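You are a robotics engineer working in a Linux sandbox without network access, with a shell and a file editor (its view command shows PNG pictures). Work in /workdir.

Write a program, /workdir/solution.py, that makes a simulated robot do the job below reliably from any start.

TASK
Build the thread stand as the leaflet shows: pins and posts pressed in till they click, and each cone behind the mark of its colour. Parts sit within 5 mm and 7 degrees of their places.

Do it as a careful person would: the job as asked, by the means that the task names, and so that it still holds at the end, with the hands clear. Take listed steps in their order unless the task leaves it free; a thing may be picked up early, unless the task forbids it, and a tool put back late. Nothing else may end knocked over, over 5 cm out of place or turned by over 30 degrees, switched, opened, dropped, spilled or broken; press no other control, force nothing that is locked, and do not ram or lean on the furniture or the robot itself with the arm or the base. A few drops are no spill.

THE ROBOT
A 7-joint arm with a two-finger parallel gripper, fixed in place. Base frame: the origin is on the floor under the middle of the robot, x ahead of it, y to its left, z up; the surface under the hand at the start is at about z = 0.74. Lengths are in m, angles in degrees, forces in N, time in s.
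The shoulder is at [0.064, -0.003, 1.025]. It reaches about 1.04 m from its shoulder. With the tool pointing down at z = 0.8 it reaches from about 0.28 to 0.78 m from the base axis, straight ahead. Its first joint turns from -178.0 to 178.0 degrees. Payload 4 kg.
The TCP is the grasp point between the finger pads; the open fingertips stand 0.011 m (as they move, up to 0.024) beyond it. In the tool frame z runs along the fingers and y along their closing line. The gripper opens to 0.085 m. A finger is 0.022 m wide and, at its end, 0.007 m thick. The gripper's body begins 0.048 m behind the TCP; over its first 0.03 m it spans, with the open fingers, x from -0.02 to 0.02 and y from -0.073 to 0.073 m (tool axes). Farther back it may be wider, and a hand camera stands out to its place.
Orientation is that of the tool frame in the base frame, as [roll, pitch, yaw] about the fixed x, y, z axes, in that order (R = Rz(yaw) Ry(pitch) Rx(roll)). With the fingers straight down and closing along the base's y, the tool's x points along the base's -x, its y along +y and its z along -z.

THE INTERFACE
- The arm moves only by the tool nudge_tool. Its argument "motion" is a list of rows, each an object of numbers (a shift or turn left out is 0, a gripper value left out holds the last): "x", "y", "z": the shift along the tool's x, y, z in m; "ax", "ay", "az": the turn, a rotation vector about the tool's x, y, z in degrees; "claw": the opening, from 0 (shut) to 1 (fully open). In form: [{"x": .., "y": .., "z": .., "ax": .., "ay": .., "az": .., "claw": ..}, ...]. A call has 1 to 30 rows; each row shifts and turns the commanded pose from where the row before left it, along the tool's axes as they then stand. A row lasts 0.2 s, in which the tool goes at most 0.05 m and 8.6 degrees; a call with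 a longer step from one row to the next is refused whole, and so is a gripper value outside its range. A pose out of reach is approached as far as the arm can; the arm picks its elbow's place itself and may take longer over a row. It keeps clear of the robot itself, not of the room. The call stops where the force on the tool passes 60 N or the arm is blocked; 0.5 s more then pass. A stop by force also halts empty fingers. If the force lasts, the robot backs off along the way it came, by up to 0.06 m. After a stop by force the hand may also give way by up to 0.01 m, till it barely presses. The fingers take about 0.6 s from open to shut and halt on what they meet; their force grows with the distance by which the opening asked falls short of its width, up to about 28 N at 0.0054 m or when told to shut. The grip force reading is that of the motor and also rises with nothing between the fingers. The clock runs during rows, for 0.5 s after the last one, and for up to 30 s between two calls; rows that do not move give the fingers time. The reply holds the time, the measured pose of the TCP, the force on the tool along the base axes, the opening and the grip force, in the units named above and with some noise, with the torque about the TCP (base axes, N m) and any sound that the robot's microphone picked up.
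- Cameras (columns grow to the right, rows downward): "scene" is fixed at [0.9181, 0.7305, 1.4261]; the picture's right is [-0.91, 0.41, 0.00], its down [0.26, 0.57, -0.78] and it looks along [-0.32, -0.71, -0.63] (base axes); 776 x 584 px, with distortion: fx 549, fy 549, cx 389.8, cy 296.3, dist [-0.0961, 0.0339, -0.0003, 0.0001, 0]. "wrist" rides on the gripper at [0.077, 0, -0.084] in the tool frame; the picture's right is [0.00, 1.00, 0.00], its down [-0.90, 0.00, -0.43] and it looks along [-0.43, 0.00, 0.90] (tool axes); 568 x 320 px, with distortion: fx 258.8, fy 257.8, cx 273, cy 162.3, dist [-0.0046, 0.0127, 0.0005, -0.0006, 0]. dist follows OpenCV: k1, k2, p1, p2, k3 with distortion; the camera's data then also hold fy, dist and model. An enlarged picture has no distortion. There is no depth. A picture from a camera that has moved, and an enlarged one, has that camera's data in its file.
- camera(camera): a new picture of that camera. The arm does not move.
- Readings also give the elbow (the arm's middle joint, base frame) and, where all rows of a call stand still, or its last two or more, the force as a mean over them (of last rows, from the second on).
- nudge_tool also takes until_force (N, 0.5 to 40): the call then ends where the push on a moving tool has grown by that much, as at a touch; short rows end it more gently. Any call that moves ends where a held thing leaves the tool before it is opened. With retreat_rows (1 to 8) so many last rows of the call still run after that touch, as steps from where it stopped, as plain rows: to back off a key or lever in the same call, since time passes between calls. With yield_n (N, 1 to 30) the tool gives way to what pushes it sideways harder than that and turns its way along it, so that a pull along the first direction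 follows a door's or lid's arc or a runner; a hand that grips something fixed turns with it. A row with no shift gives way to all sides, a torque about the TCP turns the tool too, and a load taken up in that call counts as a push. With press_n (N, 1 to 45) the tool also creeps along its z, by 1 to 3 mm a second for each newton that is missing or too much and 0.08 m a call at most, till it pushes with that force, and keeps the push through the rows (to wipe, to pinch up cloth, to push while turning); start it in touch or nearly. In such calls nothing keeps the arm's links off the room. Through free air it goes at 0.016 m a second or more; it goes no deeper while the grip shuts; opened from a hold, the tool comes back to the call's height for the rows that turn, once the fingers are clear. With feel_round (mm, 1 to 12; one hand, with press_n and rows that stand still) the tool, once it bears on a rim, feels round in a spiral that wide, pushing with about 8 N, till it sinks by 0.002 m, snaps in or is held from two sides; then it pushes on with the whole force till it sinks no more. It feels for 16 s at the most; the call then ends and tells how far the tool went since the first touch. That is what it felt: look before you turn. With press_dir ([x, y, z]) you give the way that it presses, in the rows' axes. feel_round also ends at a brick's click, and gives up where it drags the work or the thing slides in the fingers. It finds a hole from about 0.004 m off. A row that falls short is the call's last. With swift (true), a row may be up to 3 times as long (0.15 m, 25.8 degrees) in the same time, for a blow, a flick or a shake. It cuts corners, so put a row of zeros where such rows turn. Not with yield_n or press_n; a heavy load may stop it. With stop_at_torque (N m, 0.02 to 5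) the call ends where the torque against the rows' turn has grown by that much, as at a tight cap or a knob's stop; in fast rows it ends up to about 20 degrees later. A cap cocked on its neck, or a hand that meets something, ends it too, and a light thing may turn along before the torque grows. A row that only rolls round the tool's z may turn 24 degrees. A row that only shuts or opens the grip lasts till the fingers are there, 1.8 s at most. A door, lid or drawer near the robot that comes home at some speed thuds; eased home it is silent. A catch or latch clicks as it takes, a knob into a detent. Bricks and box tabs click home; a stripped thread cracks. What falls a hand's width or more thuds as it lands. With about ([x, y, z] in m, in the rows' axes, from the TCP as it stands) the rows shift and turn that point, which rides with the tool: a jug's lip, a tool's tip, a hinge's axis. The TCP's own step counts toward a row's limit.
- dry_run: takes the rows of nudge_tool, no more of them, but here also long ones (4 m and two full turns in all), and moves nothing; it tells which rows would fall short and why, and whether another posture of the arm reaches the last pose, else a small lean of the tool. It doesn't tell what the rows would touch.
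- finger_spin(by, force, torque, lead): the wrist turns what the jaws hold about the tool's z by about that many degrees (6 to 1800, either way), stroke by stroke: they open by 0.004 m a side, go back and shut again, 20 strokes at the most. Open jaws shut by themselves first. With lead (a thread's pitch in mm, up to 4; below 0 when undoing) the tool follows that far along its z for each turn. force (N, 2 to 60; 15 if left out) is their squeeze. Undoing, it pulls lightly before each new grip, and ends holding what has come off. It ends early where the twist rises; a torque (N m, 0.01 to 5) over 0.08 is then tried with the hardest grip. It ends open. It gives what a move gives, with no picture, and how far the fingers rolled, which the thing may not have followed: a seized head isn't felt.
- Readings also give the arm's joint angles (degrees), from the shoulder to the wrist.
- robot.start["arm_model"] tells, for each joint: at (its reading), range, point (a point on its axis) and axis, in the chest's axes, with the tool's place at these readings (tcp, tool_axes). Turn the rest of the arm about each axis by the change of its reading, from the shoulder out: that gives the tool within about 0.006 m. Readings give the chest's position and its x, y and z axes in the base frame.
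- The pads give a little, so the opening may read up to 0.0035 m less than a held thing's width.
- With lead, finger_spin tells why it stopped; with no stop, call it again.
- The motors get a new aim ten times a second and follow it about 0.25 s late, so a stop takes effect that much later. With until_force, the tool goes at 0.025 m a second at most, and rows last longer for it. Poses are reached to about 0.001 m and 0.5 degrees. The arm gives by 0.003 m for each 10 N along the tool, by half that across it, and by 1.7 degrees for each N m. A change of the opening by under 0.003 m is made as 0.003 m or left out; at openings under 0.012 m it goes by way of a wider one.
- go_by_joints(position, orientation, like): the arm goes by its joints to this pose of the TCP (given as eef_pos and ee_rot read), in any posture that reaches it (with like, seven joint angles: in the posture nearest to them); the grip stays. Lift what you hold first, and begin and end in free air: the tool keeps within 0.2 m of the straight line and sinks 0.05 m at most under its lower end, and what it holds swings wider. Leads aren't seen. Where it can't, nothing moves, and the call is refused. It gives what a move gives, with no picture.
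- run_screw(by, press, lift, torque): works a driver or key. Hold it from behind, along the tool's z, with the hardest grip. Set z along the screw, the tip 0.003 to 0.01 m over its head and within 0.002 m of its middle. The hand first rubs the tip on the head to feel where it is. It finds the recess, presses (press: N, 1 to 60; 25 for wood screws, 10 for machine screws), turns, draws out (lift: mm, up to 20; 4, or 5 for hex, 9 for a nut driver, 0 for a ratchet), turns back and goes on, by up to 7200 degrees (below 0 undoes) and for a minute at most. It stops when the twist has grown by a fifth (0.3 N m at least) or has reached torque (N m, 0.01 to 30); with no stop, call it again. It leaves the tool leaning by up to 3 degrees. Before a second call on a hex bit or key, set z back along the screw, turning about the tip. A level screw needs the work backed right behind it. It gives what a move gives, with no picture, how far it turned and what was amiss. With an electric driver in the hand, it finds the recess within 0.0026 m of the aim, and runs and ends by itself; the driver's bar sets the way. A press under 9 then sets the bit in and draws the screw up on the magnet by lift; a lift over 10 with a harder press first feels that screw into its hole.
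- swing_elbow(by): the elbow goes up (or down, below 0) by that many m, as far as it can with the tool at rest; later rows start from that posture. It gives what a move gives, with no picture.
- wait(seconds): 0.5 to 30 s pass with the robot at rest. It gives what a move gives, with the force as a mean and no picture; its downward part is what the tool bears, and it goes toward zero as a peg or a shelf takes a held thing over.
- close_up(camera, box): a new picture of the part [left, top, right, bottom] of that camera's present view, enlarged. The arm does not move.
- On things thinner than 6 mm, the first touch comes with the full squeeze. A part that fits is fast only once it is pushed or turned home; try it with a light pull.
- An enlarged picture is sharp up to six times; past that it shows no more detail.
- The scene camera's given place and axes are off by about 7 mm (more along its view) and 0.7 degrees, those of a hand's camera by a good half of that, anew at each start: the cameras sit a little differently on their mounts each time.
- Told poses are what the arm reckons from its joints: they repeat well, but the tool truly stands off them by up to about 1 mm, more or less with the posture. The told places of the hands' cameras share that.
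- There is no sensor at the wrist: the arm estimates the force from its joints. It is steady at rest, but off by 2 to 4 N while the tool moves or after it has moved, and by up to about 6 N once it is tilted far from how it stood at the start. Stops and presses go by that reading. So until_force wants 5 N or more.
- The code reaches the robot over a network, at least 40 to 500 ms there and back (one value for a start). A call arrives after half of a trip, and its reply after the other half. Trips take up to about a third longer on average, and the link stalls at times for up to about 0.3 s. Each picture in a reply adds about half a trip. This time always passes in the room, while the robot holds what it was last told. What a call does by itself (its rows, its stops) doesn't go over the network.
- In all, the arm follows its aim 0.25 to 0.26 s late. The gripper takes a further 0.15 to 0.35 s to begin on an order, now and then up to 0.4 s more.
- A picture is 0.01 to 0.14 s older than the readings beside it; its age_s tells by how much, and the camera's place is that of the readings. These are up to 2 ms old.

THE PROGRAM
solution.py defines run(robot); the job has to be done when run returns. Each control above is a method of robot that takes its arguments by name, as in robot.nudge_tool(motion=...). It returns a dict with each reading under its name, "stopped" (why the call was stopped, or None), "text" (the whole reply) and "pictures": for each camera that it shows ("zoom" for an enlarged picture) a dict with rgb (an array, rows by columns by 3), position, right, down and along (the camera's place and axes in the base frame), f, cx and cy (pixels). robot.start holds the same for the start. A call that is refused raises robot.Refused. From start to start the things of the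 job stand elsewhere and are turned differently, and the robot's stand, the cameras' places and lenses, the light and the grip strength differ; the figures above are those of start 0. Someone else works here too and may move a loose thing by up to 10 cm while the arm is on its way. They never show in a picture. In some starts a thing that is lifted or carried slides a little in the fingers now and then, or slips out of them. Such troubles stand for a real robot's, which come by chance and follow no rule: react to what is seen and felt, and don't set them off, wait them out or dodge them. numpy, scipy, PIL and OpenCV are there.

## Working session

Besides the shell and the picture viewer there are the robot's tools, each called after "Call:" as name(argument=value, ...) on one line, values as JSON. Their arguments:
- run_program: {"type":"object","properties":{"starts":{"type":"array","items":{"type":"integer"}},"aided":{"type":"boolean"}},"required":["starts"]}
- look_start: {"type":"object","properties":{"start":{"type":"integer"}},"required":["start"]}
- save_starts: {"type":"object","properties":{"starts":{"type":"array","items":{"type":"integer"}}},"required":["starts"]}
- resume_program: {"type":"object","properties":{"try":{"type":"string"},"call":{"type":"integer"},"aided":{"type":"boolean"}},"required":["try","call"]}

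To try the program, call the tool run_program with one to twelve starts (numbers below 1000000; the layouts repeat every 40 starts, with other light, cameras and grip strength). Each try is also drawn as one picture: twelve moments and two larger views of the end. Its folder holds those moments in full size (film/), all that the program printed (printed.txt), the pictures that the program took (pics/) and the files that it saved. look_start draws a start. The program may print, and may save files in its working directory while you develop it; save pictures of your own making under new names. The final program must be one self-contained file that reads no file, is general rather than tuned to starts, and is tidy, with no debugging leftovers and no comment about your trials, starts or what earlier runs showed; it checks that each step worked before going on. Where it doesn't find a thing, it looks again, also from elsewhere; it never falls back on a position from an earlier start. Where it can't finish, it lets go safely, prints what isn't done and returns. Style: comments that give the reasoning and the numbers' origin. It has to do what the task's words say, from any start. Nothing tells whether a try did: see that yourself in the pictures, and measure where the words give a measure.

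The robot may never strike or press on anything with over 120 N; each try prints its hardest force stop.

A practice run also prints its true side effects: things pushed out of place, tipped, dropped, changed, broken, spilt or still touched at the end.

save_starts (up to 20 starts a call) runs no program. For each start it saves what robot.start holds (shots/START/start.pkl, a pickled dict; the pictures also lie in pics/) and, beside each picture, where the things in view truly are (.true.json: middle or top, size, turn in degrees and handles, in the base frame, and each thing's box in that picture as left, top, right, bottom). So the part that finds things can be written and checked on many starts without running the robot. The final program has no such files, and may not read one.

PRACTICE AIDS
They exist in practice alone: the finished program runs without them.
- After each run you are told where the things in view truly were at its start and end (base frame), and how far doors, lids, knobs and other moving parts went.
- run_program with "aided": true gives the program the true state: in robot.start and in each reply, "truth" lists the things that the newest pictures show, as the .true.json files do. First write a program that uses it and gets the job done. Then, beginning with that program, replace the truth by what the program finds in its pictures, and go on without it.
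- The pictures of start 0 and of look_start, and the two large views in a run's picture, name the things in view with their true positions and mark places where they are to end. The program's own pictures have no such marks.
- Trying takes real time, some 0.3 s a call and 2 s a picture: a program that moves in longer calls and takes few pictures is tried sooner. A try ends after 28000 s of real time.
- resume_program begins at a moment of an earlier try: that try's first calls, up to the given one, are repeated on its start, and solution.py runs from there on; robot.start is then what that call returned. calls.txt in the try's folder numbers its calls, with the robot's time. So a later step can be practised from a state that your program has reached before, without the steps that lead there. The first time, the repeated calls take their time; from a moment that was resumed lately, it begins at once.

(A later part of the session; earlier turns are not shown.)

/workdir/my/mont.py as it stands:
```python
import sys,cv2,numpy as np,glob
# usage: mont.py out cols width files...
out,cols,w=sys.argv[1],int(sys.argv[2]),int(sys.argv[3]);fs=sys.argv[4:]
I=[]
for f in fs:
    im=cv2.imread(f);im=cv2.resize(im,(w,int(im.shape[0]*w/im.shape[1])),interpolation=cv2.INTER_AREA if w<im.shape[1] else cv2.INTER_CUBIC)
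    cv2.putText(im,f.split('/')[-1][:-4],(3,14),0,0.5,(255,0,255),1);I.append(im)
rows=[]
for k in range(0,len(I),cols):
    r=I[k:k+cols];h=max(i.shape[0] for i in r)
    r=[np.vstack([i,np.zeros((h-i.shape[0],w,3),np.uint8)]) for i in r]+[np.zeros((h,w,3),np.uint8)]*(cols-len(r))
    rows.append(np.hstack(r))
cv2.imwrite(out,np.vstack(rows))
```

Call:
run_program(starts=[2,7,11,16,21,22,32,34], aided=true)

```text
start 2: the program ran to its end; ended at 89 s after 43 calls; force stops 0; side effects: none; picture: runs/013_start2/film.png
truly, at the start (base frame, m): thread stand base middle [0.75, -0.01, 0.751], turned 90.0 degrees; felted saucer middle [0.75, -0.225, 0.753], turned 90.0 degrees; cone holder middle [0.75, 0.247, 0.768], turned 90.0 degrees; red overlocker cone middle [0.66, 0.327, 0.803], turned 90.0 degrees; felted saucer middle [0.66, -0.225, 0.753], turned 90.0 degrees; cone holder middle [0.66, 0.247, 0.768], turned 90.0 degrees; yellow overlocker cone middle [0.57, 0.327, 0.803], turned 90.0 degrees; felted saucer middle [0.57, -0.225, 0.753], turned 90.0 degrees; cone holder middle [0.57, 0.247, 0.768], turned 90.0 degrees; blue overlocker cone middle [0.75, 0.327, 0.803], turned 90.0 degrees; thread guide middle [0.66, -0.365, 0.761], turned 180.0 degrees; spool pin middle [0.75, 0.187, 0.81], turned 90.0 degrees; spool pin middle [0.66, 0.187, 0.81], turned 90.0 degrees; spool pin middle [0.57, 0.187, 0.81], turned 90.0 degrees; tall post middle [0.69, -0.305, 0.864], turned 90.0 degrees; tall post middle [0.59, -0.305, 0.864], turned 90.0 degrees
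truly, at the end (base frame, m): thread stand base middle [0.75, -0.01, 0.751], turned 90.0 degrees; felted saucer middle [0.75, -0.225, 0.753], turned 90.0 degrees; cone holder middle [0.75, 0.247, 0.768], turned 90.0 degrees; red overlocker cone middle [0.66, 0.327, 0.803], turned 90.0 degrees; felted saucer middle [0.66, -0.225, 0.753], turned 90.0 degrees; cone holder middle [0.66, 0.247, 0.768], turned 90.0 degrees; yellow overlocker cone middle [0.57, 0.327, 0.803], turned 90.0 degrees; felted saucer middle [0.57, -0.225, 0.753], turned 90.0 degrees; cone holder middle [0.57, 0.247, 0.768], turned 90.0 degrees; blue overlocker cone middle [0.75, 0.327, 0.803], turned 90.0 degrees; thread guide middle [0.66, -0.365, 0.761], turned 180.0 degrees; spool pin middle [0.75, 0.187, 0.81], turned 90.0 degrees; spool pin middle [0.66, 0.187, 0.81], turned 90.0 degrees; spool pin middle [0.57, 0.187, 0.81], turned 90.0 degrees; tall post middle [0.69, -0.305, 0.864], turned 90.0 degrees; tall post middle [0.59, -0.305, 0.864], turned 90.0 degrees
ast pose)', 'would fall short': 'row 1, 2 (row 1: joint 4 at its end (1 is at the shoulder); short by 0.039 m and 0.0 degrees; another posture of the arm reaches the last pose)', 'truth': [{'name': 'thread stand base', 'centre': [0.75, -0.01, 0.751], 'size': [0.304, 0.09, 0.022], 'yaw': 90.0, 'tilt': 0, 'foot_top_z': [0.74, 0.762]}, {'name': 'felted saucer', 'centre': [0.75, -0.225, 0.753], 'size': [0.054, 0.054, 0.011], 'yaw': 90.0, 'tilt': 0, 'foot_top_z': [0.748, 0.759]}, {'name': 'cone holder', 'centre': [0.75, 0.247, 0.768], 'size': [0.035, 0.033, 0.04], 'yaw': 90.0, 'tilt': 0, 'foot_top_z': [0.748, 0.788]}, {'name': 'red overlocker cone', 'centre': [0.66, 0.327, 0.803], 'size': [0.052, 0.052, 0.11], 'yaw': 90.0, 'tilt': 0, 'foot_top_z':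 [0.748, 0.858]}, {'name': 'felted saucer', 'centre': [0.66, -0.225, 0.753], 'size': [0.054, 0.054, 0.011], 'yaw': 90.0, 'tilt': 0, 'foot_top_z': [0.748, 0.759]}, {'name': 'cone holder', 'centre': [0.66, 0.247, 0.768], 'size': [0.035, 0.033, 0.04], 'yaw': 90.0, 'tilt': 0, 'foot_top_z': [0.748, 0.788]}, {'name': 'yellow overlocker cone', 'centre': [0.57, 0.327, 0.803], 'size': [0.052, 0.052, 0.11], 'yaw': 90.0, 'tilt': 0, 'foot_top_z': [0.748, 0.858]}, {'name': 'felted saucer', 'centre': [0.57, -0.225, 0.753], 'size': [0.054, 0.054, 0.011], 'yaw': 90.0, 'tilt': 0, 'foot_top_z': [0.748, 0.759]}, {'name': 'cone holder', 'centre': [0.57, 0.247, 0.768], 'size': [0.035, 0.033, 0.04], 'yaw': 90.0, 'tilt': 0, 'foot_top_z': [0.748, 0.788]}, {'name': 'blue overlocker cone', 'centre': [0.75, 0.327, 0.803], 'size': [0.052, 0.052, 0.11], 'yaw': 90.0, 'tilt': 0, 'foot_top_z': [0.748, 0.858]}, {'name': 'thread guide', 'centre': [0.66, -0.365, 0.761], 'size': [0.292, 0.022, 0.01], 'yaw': 180.0, 'tilt': 0, 'foot_top_z': [0.756, 0.766]}, {'name': 'spool pin', 'centre': [0.75, 0.187, 0.81], 'size': [0.008, 0.008, 0.125], 'yaw': 90.0, 'tilt': 0, 'foot_top_z': [0.748, 0.873]}, {'name': 'spool pin', 'centre': [0.66, 0.187, 0.81], 'size': [0.008, 0.008, 0.125], 'yaw': 90.0, 'tilt': 0, 'foot_top_z': [0.748, 0.873]}, {'name': 'spool pin', 'centre': [0.57, 0.187, 0.81], 'size': [0.008, 0.008, 0.125], 'yaw': 90.0, 'tilt': 0, 'foot_top_z': [0.748, 0.873]}, {'name': 'tall post', 'centre': [0.69, -0.305, 0.864], 'size': [0.01, 0.01, 0.233], 'yaw': 90.0, 'tilt': 0, 'foot_top_z': [0.748, 0.981]}, {'name': 'tall post', 'centre': [0.59, -0.305, 0.864], 'size': [0.01, 0.01, 0.233], 'yaw': 90.0, 'tilt': 0, 'foot_top_z': [0.748, 0.981]}], 'pictures': {}}

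start 7: the program ran to its end; ended at 83 s after 43 calls; force stops 0; side effects: none; picture: runs/013_start7/film.png
truly, at the start (base frame, m): thread stand base middle [0.75, -0.01, 0.751], turned 90.0 degrees; felted saucer middle [0.75, -0.225, 0.753], turned 90.0 degrees; cone holder middle [0.749, 0.254, 0.768], turned 92.0 degrees; red overlocker cone middle [0.656, 0.332, 0.803], turned 92.0 degrees; felted saucer middle [0.66, -0.225, 0.753], turned 90.0 degrees; cone holder middle [0.659, 0.252, 0.768], turned 92.0 degrees; yellow overlocker cone middle [0.566, 0.329, 0.803], turned 92.0 degrees; felted saucer middle [0.57, -0.225, 0.753], turned 90.0 degrees; cone holder middle [0.569, 0.249, 0.768], turned 92.0 degrees; blue overlocker cone middle [0.746, 0.334, 0.803], turned 92.0 degrees; thread guide middle [0.66, -0.365, 0.761], turned 180.0 degrees; spool pin middle [0.751, 0.194, 0.81], turned 92.0 degrees; spool pin middle [0.661, 0.192, 0.81], turned 92.0 degrees; spool pin middle [0.571, 0.189, 0.81], turned 92.0 degrees; tall post middle [0.69, -0.305, 0.864], turned 90.0 degrees; tall post middle [0.59, -0.305, 0.864], turned 90.0 degrees
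truly, at the end (base frame, m): thread stand base middle [0.75, -0.01, 0.751], turned 90.0 degrees; felted saucer middle [0.75, -0.225, 0.753], turned 90.0 degrees; cone holder middle [0.749, 0.254, 0.768], turned 92.0 degrees; red overlocker cone middle [0.656, 0.332, 0.803], turned 92.0 degrees; felted saucer middle [0.66, -0.225, 0.753], turned 90.0 degrees; cone holder middle [0.659, 0.252, 0.768], turned 92.0 degrees; yellow overlocker cone middle [0.566, 0.329, 0.803], turned 92.0 degrees; felted saucer middle [0.57, -0.225, 0.753], turned 90.0 degrees; cone holder middle [0.569, 0.249, 0.768], turned 92.0 degrees; blue overlocker cone middle [0.746, 0.334, 0.803], turned 92.0 degrees; thread guide middle [0.66, -0.365, 0.761], turned 180.0 degrees; spool pin middle [0.751, 0.194, 0.81], turned 92.0 degrees; spool pin middle [0.661, 0.192, 0.81], turned 92.0 degrees; spool pin middle [0.571, 0.189, 0.81], turned 92.0 degrees; tall post middle [0.69, -0.305, 0.864], turned 90.0 degrees; tall post middle [0.59, -0.305, 0.864], turned 90.0 degrees
', 'would fall short': 'row 1, 2 (row 1: joint 4 at its end (1 is at the shoulder); short by 0.038 m and 0.0 degrees; another posture of the arm reaches the last pose)', 'truth': [{'name': 'thread stand base', 'centre': [0.75, -0.01, 0.751], 'size': [0.304, 0.09, 0.022], 'yaw': 90.0, 'tilt': 0, 'foot_top_z': [0.74, 0.762]}, {'name': 'felted saucer', 'centre': [0.75, -0.225, 0.753], 'size': [0.054, 0.054, 0.011], 'yaw': 90.0, 'tilt': 0, 'foot_top_z': [0.748, 0.759]}, {'name': 'cone holder', 'centre': [0.749, 0.254, 0.768], 'size': [0.035, 0.033, 0.04], 'yaw': 92.0, 'tilt': 0, 'foot_top_z': [0.748, 0.788]}, {'name': 'red overlocker cone', 'centre': [0.656, 0.332, 0.803], 'size': [0.052, 0.052, 0.11], 'yaw': 92.0, 'tilt': 0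, 'foot_top_z': [0.748, 0.858]}, {'name': 'felted saucer', 'centre': [0.66, -0.225, 0.753], 'size': [0.054, 0.054, 0.011], 'yaw': 90.0, 'tilt': 0, 'foot_top_z': [0.748, 0.759]}, {'name': 'cone holder', 'centre': [0.659, 0.252, 0.768], 'size': [0.035, 0.033, 0.04], 'yaw': 92.0, 'tilt': 0, 'foot_top_z': [0.748, 0.788]}, {'name': 'yellow overlocker cone', 'centre': [0.566, 0.329, 0.803], 'size': [0.052, 0.052, 0.11], 'yaw': 92.0, 'tilt': 0, 'foot_top_z': [0.748, 0.858]}, {'name': 'felted saucer', 'centre': [0.57, -0.225, 0.753], 'size': [0.054, 0.054, 0.011], 'yaw': 90.0, 'tilt': 0, 'foot_top_z': [0.748, 0.759]}, {'name': 'cone holder', 'centre': [0.569, 0.249, 0.768], 'size': [0.035, 0.033, 0.04], 'yaw': 92.0, 'tilt': 0, 'foot_top_z': [0.748, 0.788]}, {'name': 'blue overlocker cone', 'centre': [0.746, 0.334, 0.803], 'size': [0.052, 0.052, 0.11], 'yaw': 92.0, 'tilt': 0, 'foot_top_z': [0.748, 0.858]}, {'name': 'thread guide', 'centre': [0.66, -0.365, 0.761], 'size': [0.292, 0.022, 0.01], 'yaw': 180.0, 'tilt': 0, 'foot_top_z': [0.756, 0.766]}, {'name': 'spool pin', 'centre': [0.751, 0.194, 0.81], 'size': [0.008, 0.008, 0.125], 'yaw': 92.0, 'tilt': 0, 'foot_top_z': [0.748, 0.873]}, {'name': 'spool pin', 'centre': [0.661, 0.192, 0.81], 'size': [0.008, 0.008, 0.125], 'yaw': 92.0, 'tilt': 0, 'foot_top_z': [0.748, 0.873]}, {'name': 'spool pin', 'centre': [0.571, 0.189, 0.81], 'size': [0.008, 0.008, 0.125], 'yaw': 92.0, 'tilt': 0, 'foot_top_z': [0.748, 0.873]}, {'name': 'tall post', 'centre': [0.69, -0.305, 0.864], 'size': [0.01, 0.01, 0.233], 'yaw': 90.0, 'tilt': 0, 'foot_top_z': [0.748, 0.981]}, {'name': 'tall post', 'centre': [0.59, -0.305, 0.864], 'size': [0.01, 0.01, 0.233], 'yaw': 90.0, 'tilt': 0, 'foot_top_z': [0.748, 0.981]}], 'pictures': {}}

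start 11: the program ran to its end; ended at 86 s after 43 calls; force stops 0; side effects: none; picture: runs/013_start11/film.png
truly, at the start (base frame, m): thread stand base middle [0.772, -0.008, 0.751], turned 94.0 degrees; felted saucer middle [0.75, -0.225, 0.753], turned 90.0 degrees; cone holder middle [0.75, 0.247, 0.768], turned 90.0 degrees; red overlocker cone middle [0.66, 0.327, 0.803], turned 90.0 degrees; felted saucer middle [0.66, -0.225, 0.753], turned 90.0 degrees; cone holder middle [0.66, 0.247, 0.768], turned 90.0 degrees; yellow overlocker cone middle [0.57, 0.327, 0.803], turned 90.0 degrees; felted saucer middle [0.57, -0.225, 0.753], turned 90.0 degrees; cone holder middle [0.57, 0.247, 0.768], turned 90.0 degrees; blue overlocker cone middle [0.75, 0.327, 0.803], turned 90.0 degrees; thread guide middle [0.66, -0.365, 0.761], turned 180.0 degrees; spool pin middle [0.75, 0.187, 0.81], turned 90.0 degrees; spool pin middle [0.66, 0.187, 0.81], turned 90.0 degrees; spool pin middle [0.57, 0.187, 0.81], turned 90.0 degrees; tall post middle [0.69, -0.305, 0.864], turned 90.0 degrees; tall post middle [0.59, -0.305, 0.864], turned 90.0 degrees
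truly, at the end (base frame, m): thread stand base middle [0.772, -0.008, 0.751], turned 94.0 degrees; felted saucer middle [0.75, -0.225, 0.753], turned 90.0 degrees; cone holder middle [0.75, 0.247, 0.768], turned 90.0 degrees; red overlocker cone middle [0.66, 0.327, 0.803], turned 90.0 degrees; felted saucer middle [0.66, -0.225, 0.753], turned 90.0 degrees; cone holder middle [0.66, 0.247, 0.768], turned 90.0 degrees; yellow overlocker cone middle [0.57, 0.327, 0.803], turned 90.0 degrees; felted saucer middle [0.57, -0.225, 0.753], turned 90.0 degrees; cone holder middle [0.57, 0.247, 0.768], turned 90.0 degrees; blue overlocker cone middle [0.75, 0.327, 0.803], turned 90.0 degrees; thread guide middle [0.66, -0.365, 0.761], turned 180.0 degrees; spool pin middle [0.75, 0.187, 0.81], turned 90.0 degrees; spool pin middle [0.66, 0.187, 0.81], turned 90.0 degrees; spool pin middle [0.57, 0.187, 0.81], turned 90.0 degrees; tall post middle [0.69, -0.305, 0.864], turned 90.0 degrees; tall post middle [0.59, -0.305, 0.864], turned 90.0 degrees
t pose)', 'would fall short': 'row 1, 2 (row 1: joint 4 at its end (1 is at the shoulder); short by 0.038 m and 0.0 degrees; another posture of the arm reaches the last pose)', 'truth': [{'name': 'thread stand base', 'centre': [0.772, -0.008, 0.751], 'size': [0.304, 0.09, 0.022], 'yaw': 94.0, 'tilt': 0, 'foot_top_z': [0.74, 0.762]}, {'name': 'felted saucer', 'centre': [0.75, -0.225, 0.753], 'size': [0.054, 0.054, 0.011], 'yaw': 90.0, 'tilt': 0, 'foot_top_z': [0.748, 0.759]}, {'name': 'cone holder', 'centre': [0.75, 0.247, 0.768], 'size': [0.035, 0.033, 0.04], 'yaw': 90.0, 'tilt': 0, 'foot_top_z': [0.748, 0.788]}, {'name': 'red overlocker cone', 'centre': [0.66, 0.327, 0.803], 'size': [0.052, 0.052, 0.11], 'yaw': 90.0, 'tilt': 0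, 'foot_top_z': [0.748, 0.858]}, {'name': 'felted saucer', 'centre': [0.66, -0.225, 0.753], 'size': [0.054, 0.054, 0.011], 'yaw': 90.0, 'tilt': 0, 'foot_top_z': [0.748, 0.759]}, {'name': 'cone holder', 'centre': [0.66, 0.247, 0.768], 'size': [0.035, 0.033, 0.04], 'yaw': 90.0, 'tilt': 0, 'foot_top_z': [0.748, 0.788]}, {'name': 'yellow overlocker cone', 'centre': [0.57, 0.327, 0.803], 'size': [0.052, 0.052, 0.11], 'yaw': 90.0, 'tilt': 0, 'foot_top_z': [0.748, 0.858]}, {'name': 'felted saucer', 'centre': [0.57, -0.225, 0.753], 'size': [0.054, 0.054, 0.011], 'yaw': 90.0, 'tilt': 0, 'foot_top_z': [0.748, 0.759]}, {'name': 'cone holder', 'centre': [0.57, 0.247, 0.768], 'size': [0.035, 0.033, 0.04], 'yaw': 90.0, 'tilt': 0, 'foot_top_z': [0.748, 0.788]}, {'name': 'blue overlocker cone', 'centre': [0.75, 0.327, 0.803], 'size': [0.052, 0.052, 0.11], 'yaw': 90.0, 'tilt': 0, 'foot_top_z': [0.748, 0.858]}, {'name': 'thread guide', 'centre': [0.66, -0.365, 0.761], 'size': [0.292, 0.022, 0.01], 'yaw': 180.0, 'tilt': 0, 'foot_top_z': [0.756, 0.766]}, {'name': 'spool pin', 'centre': [0.75, 0.187, 0.81], 'size': [0.008, 0.008, 0.125], 'yaw': 90.0, 'tilt': 0, 'foot_top_z': [0.748, 0.873]}, {'name': 'spool pin', 'centre': [0.66, 0.187, 0.81], 'size': [0.008, 0.008, 0.125], 'yaw': 90.0, 'tilt': 0, 'foot_top_z': [0.748, 0.873]}, {'name': 'spool pin', 'centre': [0.57, 0.187, 0.81], 'size': [0.008, 0.008, 0.125], 'yaw': 90.0, 'tilt': 0, 'foot_top_z': [0.748, 0.873]}, {'name': 'tall post', 'centre': [0.69, -0.305, 0.864], 'size': [0.01, 0.01, 0.233], 'yaw': 90.0, 'tilt': 0, 'foot_top_z': [0.748, 0.981]}, {'name': 'tall post', 'centre': [0.59, -0.305, 0.864], 'size': [0.01, 0.01, 0.233], 'yaw': 90.0, 'tilt': 0, 'foot_top_z': [0.748, 0.981]}], 'pictures': {}}

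start 16: the program ran to its end; ended at 91 s after 43 calls; force stops 0; side effects: none; picture: runs/013_start16/film.png
truly, at the start (base frame, m): thread stand base middle [0.75, -0.01, 0.751], turned 90.0 degrees; felted saucer middle [0.75, -0.225, 0.753], turned 90.0 degrees; cone holder middle [0.75, 0.247, 0.768], turned 90.0 degrees; red overlocker cone middle [0.66, 0.327, 0.803], turned 90.0 degrees; felted saucer middle [0.66, -0.225, 0.753], turned 90.0 degrees; cone holder middle [0.66, 0.247, 0.768], turned 90.0 degrees; yellow overlocker cone middle [0.57, 0.327, 0.803], turned 90.0 degrees; felted saucer middle [0.57, -0.225, 0.753], turned 90.0 degrees; cone holder middle [0.57, 0.247, 0.768], turned 90.0 degrees; blue overlocker cone middle [0.75, 0.327, 0.803], turned 90.0 degrees; thread guide middle [0.66, -0.365, 0.761], turned 180.0 degrees; spool pin middle [0.75, 0.187, 0.81], turned 90.0 degrees; spool pin middle [0.66, 0.187, 0.81], turned 90.0 degrees; spool pin middle [0.57, 0.187, 0.81], turned 90.0 degrees; tall post middle [0.69, -0.305, 0.864], turned 90.0 degrees; tall post middle [0.59, -0.305, 0.864], turned 90.0 degrees
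truly, at the end (base frame, m): thread stand base middle [0.75, -0.01, 0.751], turned 90.0 degrees; felted saucer middle [0.75, -0.225, 0.753], turned 90.0 degrees; cone holder middle [0.75, 0.247, 0.768], turned 90.0 degrees; red overlocker cone middle [0.66, 0.327, 0.803], turned 90.0 degrees; felted saucer middle [0.66, -0.225, 0.753], turned 90.0 degrees; cone holder middle [0.66, 0.247, 0.768], turned 90.0 degrees; yellow overlocker cone middle [0.57, 0.327, 0.803], turned 90.0 degrees; felted saucer middle [0.57, -0.225, 0.753], turned 90.0 degrees; cone holder middle [0.57, 0.247, 0.768], turned 90.0 degrees; blue overlocker cone middle [0.75, 0.327, 0.803], turned 90.0 degrees; thread guide middle [0.66, -0.365, 0.761], turned 180.0 degrees; spool pin middle [0.75, 0.187, 0.81], turned 90.0 degrees; spool pin middle [0.66, 0.187, 0.81], turned 90.0 degrees; spool pin middle [0.57, 0.187, 0.81], turned 90.0 degrees; tall post middle [0.69, -0.305, 0.864], turned 90.0 degrees; tall post middle [0.59, -0.305, 0.864], turned 90.0 degrees
ast pose)', 'would fall short': 'row 1, 2 (row 1: joint 4 at its end (1 is at the shoulder); short by 0.037 m and 0.0 degrees; another posture of the arm reaches the last pose)', 'truth': [{'name': 'thread stand base', 'centre': [0.75, -0.01, 0.751], 'size': [0.304, 0.09, 0.022], 'yaw': 90.0, 'tilt': 0, 'foot_top_z': [0.74, 0.762]}, {'name': 'felted saucer', 'centre': [0.75, -0.225, 0.753], 'size': [0.054, 0.054, 0.011], 'yaw': 90.0, 'tilt': 0, 'foot_top_z': [0.748, 0.759]}, {'name': 'cone holder', 'centre': [0.75, 0.247, 0.768], 'size': [0.035, 0.033, 0.04], 'yaw': 90.0, 'tilt': 0, 'foot_top_z': [0.748, 0.788]}, {'name': 'red overlocker cone', 'centre': [0.66, 0.327, 0.803], 'size': [0.052, 0.052, 0.11], 'yaw': 90.0, 'tilt': 0, 'foot_top_z':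 [0.748, 0.858]}, {'name': 'felted saucer', 'centre': [0.66, -0.225, 0.753], 'size': [0.054, 0.054, 0.011], 'yaw': 90.0, 'tilt': 0, 'foot_top_z': [0.748, 0.759]}, {'name': 'cone holder', 'centre': [0.66, 0.247, 0.768], 'size': [0.035, 0.033, 0.04], 'yaw': 90.0, 'tilt': 0, 'foot_top_z': [0.748, 0.788]}, {'name': 'yellow overlocker cone', 'centre': [0.57, 0.327, 0.803], 'size': [0.052, 0.052, 0.11], 'yaw': 90.0, 'tilt': 0, 'foot_top_z': [0.748, 0.858]}, {'name': 'felted saucer', 'centre': [0.57, -0.225, 0.753], 'size': [0.054, 0.054, 0.011], 'yaw': 90.0, 'tilt': 0, 'foot_top_z': [0.748, 0.759]}, {'name': 'cone holder', 'centre': [0.57, 0.247, 0.768], 'size': [0.035, 0.033, 0.04], 'yaw': 90.0, 'tilt': 0, 'foot_top_z': [0.748, 0.788]}, {'name': 'blue overlocker cone', 'centre': [0.75, 0.327, 0.803], 'size': [0.052, 0.052, 0.11], 'yaw': 90.0, 'tilt': 0, 'foot_top_z': [0.748, 0.858]}, {'name': 'thread guide', 'centre': [0.66, -0.365, 0.761], 'size': [0.292, 0.022, 0.01], 'yaw': 180.0, 'tilt': 0, 'foot_top_z': [0.756, 0.766]}, {'name': 'spool pin', 'centre': [0.75, 0.187, 0.81], 'size': [0.008, 0.008, 0.125], 'yaw': 90.0, 'tilt': 0, 'foot_top_z': [0.748, 0.873]}, {'name': 'spool pin', 'centre': [0.66, 0.187, 0.81], 'size': [0.008, 0.008, 0.125], 'yaw': 90.0, 'tilt': 0, 'foot_top_z': [0.748, 0.873]}, {'name': 'spool pin', 'centre': [0.57, 0.187, 0.81], 'size': [0.008, 0.008, 0.125], 'yaw': 90.0, 'tilt': 0, 'foot_top_z': [0.748, 0.873]}, {'name': 'tall post', 'centre': [0.69, -0.305, 0.864], 'size': [0.01, 0.01, 0.233], 'yaw': 90.0, 'tilt': 0, 'foot_top_z': [0.748, 0.981]}, {'name': 'tall post', 'centre': [0.59, -0.305, 0.864], 'size': [0.01, 0.01, 0.233], 'yaw': 90.0, 'tilt': 0, 'foot_top_z': [0.748, 0.981]}], 'pictures': {}}

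start 21: the program ran to its end; ended at 81 s after 43 calls; force stops 0; side effects: none; picture: runs/013_start21/film.png
truly, at the start (base frame, m): thread stand base middle [0.75, -0.01, 0.751], turned 90.0 degrees; felted saucer middle [0.75, -0.225, 0.753], turned 90.0 degrees; cone holder middle [0.75, 0.247, 0.768], turned 90.0 degrees; red overlocker cone middle [0.66, 0.327, 0.803], turned 90.0 degrees; felted saucer middle [0.66, -0.225, 0.753], turned 90.0 degrees; cone holder middle [0.66, 0.247, 0.768], turned 90.0 degrees; yellow overlocker cone middle [0.57, 0.327, 0.803], turned 90.0 degrees; felted saucer middle [0.57, -0.225, 0.753], turned 90.0 degrees; cone holder middle [0.57, 0.247, 0.768], turned 90.0 degrees; blue overlocker cone middle [0.75, 0.327, 0.803], turned 90.0 degrees; thread guide middle [0.66, -0.365, 0.761], turned 180.0 degrees; spool pin middle [0.75, 0.187, 0.81], turned 90.0 degrees; spool pin middle [0.66, 0.187, 0.81], turned 90.0 degrees; spool pin middle [0.57, 0.187, 0.81], turned 90.0 degrees; tall post middle [0.69, -0.305, 0.864], turned 90.0 degrees; tall post middle [0.59, -0.305, 0.864], turned 90.0 degrees
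truly, at the end (base frame, m): thread stand base middle [0.75, -0.01, 0.751], turned 90.0 degrees; felted saucer middle [0.75, -0.225, 0.753], turned 90.0 degrees; cone holder middle [0.75, 0.247, 0.768], turned 90.0 degrees; red overlocker cone middle [0.66, 0.327, 0.803], turned 90.0 degrees; felted saucer middle [0.66, -0.225, 0.753], turned 90.0 degrees; cone holder middle [0.66, 0.247, 0.768], turned 90.0 degrees; yellow overlocker cone middle [0.57, 0.327, 0.803], turned 90.0 degrees; felted saucer middle [0.57, -0.225, 0.753], turned 90.0 degrees; cone holder middle [0.57, 0.247, 0.768], turned 90.0 degrees; blue overlocker cone middle [0.75, 0.327, 0.803], turned 90.0 degrees; thread guide middle [0.66, -0.365, 0.761], turned 180.0 degrees; spool pin middle [0.75, 0.187, 0.81], turned 90.0 degrees; spool pin middle [0.66, 0.187, 0.81], turned 90.0 degrees; spool pin middle [0.57, 0.187, 0.81], turned 90.0 degrees; tall post middle [0.69, -0.305, 0.864], turned 90.0 degrees; tall post middle [0.59, -0.305, 0.864], turned 90.0 degrees
ast pose)', 'would fall short': 'row 1, 2 (row 1: joint 4 at its end (1 is at the shoulder); short by 0.037 m and 0.0 degrees; another posture of the arm reaches the last pose)', 'truth': [{'name': 'thread stand base', 'centre': [0.75, -0.01, 0.751], 'size': [0.304, 0.09, 0.022], 'yaw': 90.0, 'tilt': 0, 'foot_top_z': [0.74, 0.762]}, {'name': 'felted saucer', 'centre': [0.75, -0.225, 0.753], 'size': [0.054, 0.054, 0.011], 'yaw': 90.0, 'tilt': 0, 'foot_top_z': [0.748, 0.759]}, {'name': 'cone holder', 'centre': [0.75, 0.247, 0.768], 'size': [0.035, 0.033, 0.04], 'yaw': 90.0, 'tilt': 0, 'foot_top_z': [0.748, 0.788]}, {'name': 'red overlocker cone', 'centre': [0.66, 0.327, 0.803], 'size': [0.052, 0.052, 0.11], 'yaw': 90.0, 'tilt': 0, 'foot_top_z':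 [0.748, 0.858]}, {'name': 'felted saucer', 'centre': [0.66, -0.225, 0.753], 'size': [0.054, 0.054, 0.011], 'yaw': 90.0, 'tilt': 0, 'foot_top_z': [0.748, 0.759]}, {'name': 'cone holder', 'centre': [0.66, 0.247, 0.768], 'size': [0.035, 0.033, 0.04], 'yaw': 90.0, 'tilt': 0, 'foot_top_z': [0.748, 0.788]}, {'name': 'yellow overlocker cone', 'centre': [0.57, 0.327, 0.803], 'size': [0.052, 0.052, 0.11], 'yaw': 90.0, 'tilt': 0, 'foot_top_z': [0.748, 0.858]}, {'name': 'felted saucer', 'centre': [0.57, -0.225, 0.753], 'size': [0.054, 0.054, 0.011], 'yaw': 90.0, 'tilt': 0, 'foot_top_z': [0.748, 0.759]}, {'name': 'cone holder', 'centre': [0.57, 0.247, 0.768], 'size': [0.035, 0.033, 0.04], 'yaw': 90.0, 'tilt': 0, 'foot_top_z': [0.748, 0.788]}, {'name': 'blue overlocker cone', 'centre': [0.75, 0.327, 0.803], 'size': [0.052, 0.052, 0.11], 'yaw': 90.0, 'tilt': 0, 'foot_top_z': [0.748, 0.858]}, {'name': 'thread guide', 'centre': [0.66, -0.365, 0.761], 'size': [0.292, 0.022, 0.01], 'yaw': 180.0, 'tilt': 0, 'foot_top_z': [0.756, 0.766]}, {'name': 'spool pin', 'centre': [0.75, 0.187, 0.81], 'size': [0.008, 0.008, 0.125], 'yaw': 90.0, 'tilt': 0, 'foot_top_z': [0.748, 0.873]}, {'name': 'spool pin', 'centre': [0.66, 0.187, 0.81], 'size': [0.008, 0.008, 0.125], 'yaw': 90.0, 'tilt': 0, 'foot_top_z': [0.748, 0.873]}, {'name': 'spool pin', 'centre': [0.57, 0.187, 0.81], 'size': [0.008, 0.008, 0.125], 'yaw': 90.0, 'tilt': 0, 'foot_top_z': [0.748, 0.873]}, {'name': 'tall post', 'centre': [0.69, -0.305, 0.864], 'size': [0.01, 0.01, 0.233], 'yaw': 90.0, 'tilt': 0, 'foot_top_z': [0.748, 0.981]}, {'name': 'tall post', 'centre': [0.59, -0.305, 0.864], 'size': [0.01, 0.01, 0.233], 'yaw': 90.0, 'tilt': 0, 'foot_top_z': [0.748, 0.981]}], 'pictures': {}}

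start 22: the program ran to its end; ended at 87 s after 43 calls; force stops 0; side effects: none; picture: runs/013_start22/film.png
truly, at the start (base frame, m): thread stand base middle [0.75, -0.01, 0.751], turned 90.0 degrees; felted saucer middle [0.75, -0.225, 0.753], turned 90.0 degrees; cone holder middle [0.75, 0.247, 0.768], turned 90.0 degrees; red overlocker cone middle [0.66, 0.327, 0.803], turned 90.0 degrees; felted saucer middle [0.66, -0.225, 0.753], turned 90.0 degrees; cone holder middle [0.66, 0.247, 0.768], turned 90.0 degrees; yellow overlocker cone middle [0.57, 0.327, 0.803], turned 90.0 degrees; felted saucer middle [0.57, -0.225, 0.753], turned 90.0 degrees; cone holder middle [0.57, 0.247, 0.768], turned 90.0 degrees; blue overlocker cone middle [0.75, 0.327, 0.803], turned 90.0 degrees; thread guide middle [0.66, -0.365, 0.761], turned 180.0 degrees; spool pin middle [0.75, 0.187, 0.81], turned 90.0 degrees; spool pin middle [0.66, 0.187, 0.81], turned 90.0 degrees; spool pin middle [0.57, 0.187, 0.81], turned 90.0 degrees; tall post middle [0.69, -0.305, 0.864], turned 90.0 degrees; tall post middle [0.59, -0.305, 0.864], turned 90.0 degrees
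truly, at the end (base frame, m): thread stand base middle [0.75, -0.01, 0.751], turned 90.0 degrees; felted saucer middle [0.75, -0.225, 0.753], turned 90.0 degrees; cone holder middle [0.75, 0.247, 0.768], turned 90.0 degrees; red overlocker cone middle [0.66, 0.327, 0.803], turned 90.0 degrees; felted saucer middle [0.66, -0.225, 0.753], turned 90.0 degrees; cone holder middle [0.66, 0.247, 0.768], turned 90.0 degrees; yellow overlocker cone middle [0.57, 0.327, 0.803], turned 90.0 degrees; felted saucer middle [0.57, -0.225, 0.753], turned 90.0 degrees; cone holder middle [0.57, 0.247, 0.768], turned 90.0 degrees; blue overlocker cone middle [0.75, 0.327, 0.803], turned 90.0 degrees; thread guide middle [0.66, -0.365, 0.761], turned 180.0 degrees; spool pin middle [0.75, 0.187, 0.81], turned 90.0 degrees; spool pin middle [0.66, 0.187, 0.81], turned 90.0 degrees; spool pin middle [0.57, 0.187, 0.81], turned 90.0 degrees; tall post middle [0.69, -0.305, 0.864], turned 90.0 degrees; tall post middle [0.59, -0.305, 0.864], turned 90.0 degrees
ast pose)', 'would fall short': 'row 1, 2 (row 1: joint 4 at its end (1 is at the shoulder); short by 0.037 m and 0.0 degrees; another posture of the arm reaches the last pose)', 'truth': [{'name': 'thread stand base', 'centre': [0.75, -0.01, 0.751], 'size': [0.304, 0.09, 0.022], 'yaw': 90.0, 'tilt': 0, 'foot_top_z': [0.74, 0.762]}, {'name': 'felted saucer', 'centre': [0.75, -0.225, 0.753], 'size': [0.054, 0.054, 0.011], 'yaw': 90.0, 'tilt': 0, 'foot_top_z': [0.748, 0.759]}, {'name': 'cone holder', 'centre': [0.75, 0.247, 0.768], 'size': [0.035, 0.033, 0.04], 'yaw': 90.0, 'tilt': 0, 'foot_top_z': [0.748, 0.788]}, {'name': 'red overlocker cone', 'centre': [0.66, 0.327, 0.803], 'size': [0.052, 0.052, 0.11], 'yaw': 90.0, 'tilt': 0, 'foot_top_z':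 [0.748, 0.858]}, {'name': 'felted saucer', 'centre': [0.66, -0.225, 0.753], 'size': [0.054, 0.054, 0.011], 'yaw': 90.0, 'tilt': 0, 'foot_top_z': [0.748, 0.759]}, {'name': 'cone holder', 'centre': [0.66, 0.247, 0.768], 'size': [0.035, 0.033, 0.04], 'yaw': 90.0, 'tilt': 0, 'foot_top_z': [0.748, 0.788]}, {'name': 'yellow overlocker cone', 'centre': [0.57, 0.327, 0.803], 'size': [0.052, 0.052, 0.11], 'yaw': 90.0, 'tilt': 0, 'foot_top_z': [0.748, 0.858]}, {'name': 'felted saucer', 'centre': [0.57, -0.225, 0.753], 'size': [0.054, 0.054, 0.011], 'yaw': 90.0, 'tilt': 0, 'foot_top_z': [0.748, 0.759]}, {'name': 'cone holder', 'centre': [0.57, 0.247, 0.768], 'size': [0.035, 0.033, 0.04], 'yaw': 90.0, 'tilt': 0, 'foot_top_z': [0.748, 0.788]}, {'name': 'blue overlocker cone', 'centre': [0.75, 0.327, 0.803], 'size': [0.052, 0.052, 0.11], 'yaw': 90.0, 'tilt': 0, 'foot_top_z': [0.748, 0.858]}, {'name': 'thread guide', 'centre': [0.66, -0.365, 0.761], 'size': [0.292, 0.022, 0.01], 'yaw': 180.0, 'tilt': 0, 'foot_top_z': [0.756, 0.766]}, {'name': 'spool pin', 'centre': [0.75, 0.187, 0.81], 'size': [0.008, 0.008, 0.125], 'yaw': 90.0, 'tilt': 0, 'foot_top_z': [0.748, 0.873]}, {'name': 'spool pin', 'centre': [0.66, 0.187, 0.81], 'size': [0.008, 0.008, 0.125], 'yaw': 90.0, 'tilt': 0, 'foot_top_z': [0.748, 0.873]}, {'name': 'spool pin', 'centre': [0.57, 0.187, 0.81], 'size': [0.008, 0.008, 0.125], 'yaw': 90.0, 'tilt': 0, 'foot_top_z': [0.748, 0.873]}, {'name': 'tall post', 'centre': [0.69, -0.305, 0.864], 'size': [0.01, 0.01, 0.233], 'yaw': 90.0, 'tilt': 0, 'foot_top_z': [0.748, 0.981]}, {'name': 'tall post', 'centre': [0.59, -0.305, 0.864], 'size': [0.01, 0.01, 0.233], 'yaw': 90.0, 'tilt': 0, 'foot_top_z': [0.748, 0.981]}], 'pictures': {}}

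start 32: the program ran to its end; ended at 83 s after 43 calls; force stops 0; side effects: none; picture: runs/013_start32/film.png
truly, at the start (base frame, m): thread stand base middle [0.75, -0.01, 0.751], turned 90.0 degrees; felted saucer middle [0.75, -0.225, 0.753], turned 90.0 degrees; cone holder middle [0.75, 0.247, 0.768], turned 90.0 degrees; red overlocker cone middle [0.66, 0.327, 0.803], turned 90.0 degrees; felted saucer middle [0.66, -0.225, 0.753], turned 90.0 degrees; cone holder middle [0.66, 0.247, 0.768], turned 90.0 degrees; yellow overlocker cone middle [0.57, 0.327, 0.803], turned 90.0 degrees; felted saucer middle [0.57, -0.225, 0.753], turned 90.0 degrees; cone holder middle [0.57, 0.247, 0.768], turned 90.0 degrees; blue overlocker cone middle [0.75, 0.327, 0.803], turned 90.0 degrees; thread guide middle [0.66, -0.365, 0.761], turned 180.0 degrees; spool pin middle [0.75, 0.187, 0.81], turned 90.0 degrees; spool pin middle [0.66, 0.187, 0.81], turned 90.0 degrees; spool pin middle [0.57, 0.187, 0.81], turned 90.0 degrees; tall post middle [0.69, -0.305, 0.864], turned 90.0 degrees; tall post middle [0.59, -0.305, 0.864], turned 90.0 degrees
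truly, at the end (base frame, m): thread stand base middle [0.75, -0.01, 0.751], turned 90.0 degrees; felted saucer middle [0.75, -0.225, 0.753], turned 90.0 degrees; cone holder middle [0.75, 0.247, 0.768], turned 90.0 degrees; red overlocker cone middle [0.66, 0.327, 0.803], turned 90.0 degrees; felted saucer middle [0.66, -0.225, 0.753], turned 90.0 degrees; cone holder middle [0.66, 0.247, 0.768], turned 90.0 degrees; yellow overlocker cone middle [0.57, 0.327, 0.803], turned 90.0 degrees; felted saucer middle [0.57, -0.225, 0.753], turned 90.0 degrees; cone holder middle [0.57, 0.247, 0.768], turned 90.0 degrees; blue overlocker cone middle [0.75, 0.327, 0.803], turned 90.0 degrees; thread guide middle [0.66, -0.365, 0.761], turned 180.0 degrees; spool pin middle [0.75, 0.187, 0.81], turned 90.0 degrees; spool pin middle [0.66, 0.187, 0.81], turned 90.0 degrees; spool pin middle [0.57, 0.187, 0.81], turned 90.0 degrees; tall post middle [0.69, -0.305, 0.864], turned 90.0 degrees; tall post middle [0.59, -0.305, 0.864], turned 90.0 degrees
ast pose)', 'would fall short': 'row 1, 2 (row 1: joint 4 at its end (1 is at the shoulder); short by 0.037 m and 0.0 degrees; another posture of the arm reaches the last pose)', 'truth': [{'name': 'thread stand base', 'centre': [0.75, -0.01, 0.751], 'size': [0.304, 0.09, 0.022], 'yaw': 90.0, 'tilt': 0, 'foot_top_z': [0.74, 0.762]}, {'name': 'felted saucer', 'centre': [0.75, -0.225, 0.753], 'size': [0.054, 0.054, 0.011], 'yaw': 90.0, 'tilt': 0, 'foot_top_z': [0.748, 0.759]}, {'name': 'cone holder', 'centre': [0.75, 0.247, 0.768], 'size': [0.035, 0.033, 0.04], 'yaw': 90.0, 'tilt': 0, 'foot_top_z': [0.748, 0.788]}, {'name': 'red overlocker cone', 'centre': [0.66, 0.327, 0.803], 'size': [0.052, 0.052, 0.11], 'yaw': 90.0, 'tilt': 0, 'foot_top_z':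 [0.748, 0.858]}, {'name': 'felted saucer', 'centre': [0.66, -0.225, 0.753], 'size': [0.054, 0.054, 0.011], 'yaw': 90.0, 'tilt': 0, 'foot_top_z': [0.748, 0.759]}, {'name': 'cone holder', 'centre': [0.66, 0.247, 0.768], 'size': [0.035, 0.033, 0.04], 'yaw': 90.0, 'tilt': 0, 'foot_top_z': [0.748, 0.788]}, {'name': 'yellow overlocker cone', 'centre': [0.57, 0.327, 0.803], 'size': [0.052, 0.052, 0.11], 'yaw': 90.0, 'tilt': 0, 'foot_top_z': [0.748, 0.858]}, {'name': 'felted saucer', 'centre': [0.57, -0.225, 0.753], 'size': [0.054, 0.054, 0.011], 'yaw': 90.0, 'tilt': 0, 'foot_top_z': [0.748, 0.759]}, {'name': 'cone holder', 'centre': [0.57, 0.247, 0.768], 'size': [0.035, 0.033, 0.04], 'yaw': 90.0, 'tilt': 0, 'foot_top_z': [0.748, 0.788]}, {'name': 'blue overlocker cone', 'centre': [0.75, 0.327, 0.803], 'size': [0.052, 0.052, 0.11], 'yaw': 90.0, 'tilt': 0, 'foot_top_z': [0.748, 0.858]}, {'name': 'thread guide', 'centre': [0.66, -0.365, 0.761], 'size': [0.292, 0.022, 0.01], 'yaw': 180.0, 'tilt': 0, 'foot_top_z': [0.756, 0.766]}, {'name': 'spool pin', 'centre': [0.75, 0.187, 0.81], 'size': [0.008, 0.008, 0.125], 'yaw': 90.0, 'tilt': 0, 'foot_top_z': [0.748, 0.873]}, {'name': 'spool pin', 'centre': [0.66, 0.187, 0.81], 'size': [0.008, 0.008, 0.125], 'yaw': 90.0, 'tilt': 0, 'foot_top_z': [0.748, 0.873]}, {'name': 'spool pin', 'centre': [0.57, 0.187, 0.81], 'size': [0.008, 0.008, 0.125], 'yaw': 90.0, 'tilt': 0, 'foot_top_z': [0.748, 0.873]}, {'name': 'tall post', 'centre': [0.69, -0.305, 0.864], 'size': [0.01, 0.01, 0.233], 'yaw': 90.0, 'tilt': 0, 'foot_top_z': [0.748, 0.981]}, {'name': 'tall post', 'centre': [0.59, -0.305, 0.864], 'size': [0.01, 0.01, 0.233], 'yaw': 90.0, 'tilt': 0, 'foot_top_z': [0.748, 0.981]}], 'pictures': {}}

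start 34: the program ran to its end; ended at 84 s after 43 calls; force stops 0; side effects: none; picture: runs/013_start34/film.png
truly, at the start (base frame, m): thread stand base middle [0.75, -0.01, 0.751], turned 90.0 degrees; felted saucer middle [0.75, -0.225, 0.753], turned 90.0 degrees; cone holder middle [0.75, 0.247, 0.768], turned 90.0 degrees; red overlocker cone middle [0.66, 0.327, 0.803], turned 90.0 degrees; felted saucer middle [0.66, -0.225, 0.753], turned 90.0 degrees; cone holder middle [0.66, 0.247, 0.768], turned 90.0 degrees; yellow overlocker cone middle [0.57, 0.327, 0.803], turned 90.0 degrees; felted saucer middle [0.57, -0.225, 0.753], turned 90.0 degrees; cone holder middle [0.57, 0.247, 0.768], turned 90.0 degrees; blue overlocker cone middle [0.75, 0.327, 0.803], turned 90.0 degrees; thread guide middle [0.66, -0.365, 0.761], turned 180.0 degrees; spool pin middle [0.75, 0.187, 0.81], turned 90.0 degrees; spool pin middle [0.66, 0.187, 0.81], turned 90.0 degrees; spool pin middle [0.57, 0.187, 0.81], turned 90.0 degrees; tall post middle [0.69, -0.305, 0.864], turned 90.0 degrees; tall post middle [0.59, -0.305, 0.864], turned 90.0 degrees
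truly, at the end (base frame, m): thread stand base middle [0.75, -0.01, 0.751], turned 90.0 degrees; felted saucer middle [0.75, -0.225, 0.753], turned 90.0 degrees; cone holder middle [0.75, 0.247, 0.768], turned 90.0 degrees; red overlocker cone middle [0.66, 0.327, 0.803], turned 90.0 degrees; felted saucer middle [0.66, -0.225, 0.753], turned 90.0 degrees; cone holder middle [0.66, 0.247, 0.768], turned 90.0 degrees; yellow overlocker cone middle [0.57, 0.327, 0.803], turned 90.0 degrees; felted saucer middle [0.57, -0.225, 0.753], turned 90.0 degrees; cone holder middle [0.57, 0.247, 0.768], turned 90.0 degrees; blue overlocker cone middle [0.75, 0.327, 0.803], turned 90.0 degrees; thread guide middle [0.66, -0.365, 0.761], turned 180.0 degrees; spool pin middle [0.75, 0.187, 0.81], turned 90.0 degrees; spool pin middle [0.66, 0.187, 0.81], turned 90.0 degrees; spool pin middle [0.57, 0.187, 0.81], turned 90.0 degrees; tall post middle [0.69, -0.305, 0.864], turned 90.0 degrees; tall post middle [0.59, -0.305, 0.864], turned 90.0 degrees
ast pose)', 'would fall short': 'row 1, 2 (row 1: joint 4 at its end (1 is at the shoulder); short by 0.037 m and 0.0 degrees; another posture of the arm reaches the last pose)', 'truth': [{'name': 'thread stand base', 'centre': [0.75, -0.01, 0.751], 'size': [0.304, 0.09, 0.022], 'yaw': 90.0, 'tilt': 0, 'foot_top_z': [0.74, 0.762]}, {'name': 'felted saucer', 'centre': [0.75, -0.225, 0.753], 'size': [0.054, 0.054, 0.011], 'yaw': 90.0, 'tilt': 0, 'foot_top_z': [0.748, 0.759]}, {'name': 'cone holder', 'centre': [0.75, 0.247, 0.768], 'size': [0.035, 0.033, 0.04], 'yaw': 90.0, 'tilt': 0, 'foot_top_z': [0.748, 0.788]}, {'name': 'red overlocker cone', 'centre': [0.66, 0.327, 0.803], 'size': [0.052, 0.052, 0.11], 'yaw': 90.0, 'tilt': 0, 'foot_top_z':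 [0.748, 0.858]}, {'name': 'felted saucer', 'centre': [0.66, -0.225, 0.753], 'size': [0.054, 0.054, 0.011], 'yaw': 90.0, 'tilt': 0, 'foot_top_z': [0.748, 0.759]}, {'name': 'cone holder', 'centre': [0.66, 0.247, 0.768], 'size': [0.035, 0.033, 0.04], 'yaw': 90.0, 'tilt': 0, 'foot_top_z': [0.748, 0.788]}, {'name': 'yellow overlocker cone', 'centre': [0.57, 0.327, 0.803], 'size': [0.052, 0.052, 0.11], 'yaw': 90.0, 'tilt': 0, 'foot_top_z': [0.748, 0.858]}, {'name': 'felted saucer', 'centre': [0.57, -0.225, 0.753], 'size': [0.054, 0.054, 0.011], 'yaw': 90.0, 'tilt': 0, 'foot_top_z': [0.748, 0.759]}, {'name': 'cone holder', 'centre': [0.57, 0.247, 0.768], 'size': [0.035, 0.033, 0.04], 'yaw': 90.0, 'tilt': 0, 'foot_top_z': [0.748, 0.788]}, {'name': 'blue overlocker cone', 'centre': [0.75, 0.327, 0.803], 'size': [0.052, 0.052, 0.11], 'yaw': 90.0, 'tilt': 0, 'foot_top_z': [0.748, 0.858]}, {'name': 'thread guide', 'centre': [0.66, -0.365, 0.761], 'size': [0.292, 0.022, 0.01], 'yaw': 180.0, 'tilt': 0, 'foot_top_z': [0.756, 0.766]}, {'name': 'spool pin', 'centre': [0.75, 0.187, 0.81], 'size': [0.008, 0.008, 0.125], 'yaw': 90.0, 'tilt': 0, 'foot_top_z': [0.748, 0.873]}, {'name': 'spool pin', 'centre': [0.66, 0.187, 0.81], 'size': [0.008, 0.008, 0.125], 'yaw': 90.0, 'tilt': 0, 'foot_top_z': [0.748, 0.873]}, {'name': 'spool pin', 'centre': [0.57, 0.187, 0.81], 'size': [0.008, 0.008, 0.125], 'yaw': 90.0, 'tilt': 0, 'foot_top_z': [0.748, 0.873]}, {'name': 'tall post', 'centre': [0.69, -0.305, 0.864], 'size': [0.01, 0.01, 0.233], 'yaw': 90.0, 'tilt': 0, 'foot_top_z': [0.748, 0.981]}, {'name': 'tall post', 'centre': [0.59, -0.305, 0.864], 'size': [0.01, 0.01, 0.233], 'yaw': 90.0, 'tilt': 0, 'foot_top_z': [0.748, 0.981]}], 'pictures': {}}
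```

```bash
cd /workdir/my; python mont.py a.png 7 274 $(for s in 2 7 11 16 21 22 32 34; do for n in sL sC sR pin post holder cone; do echo ../runs/013_start$s/$n.png; done; done)
```

```text
(no output)
```

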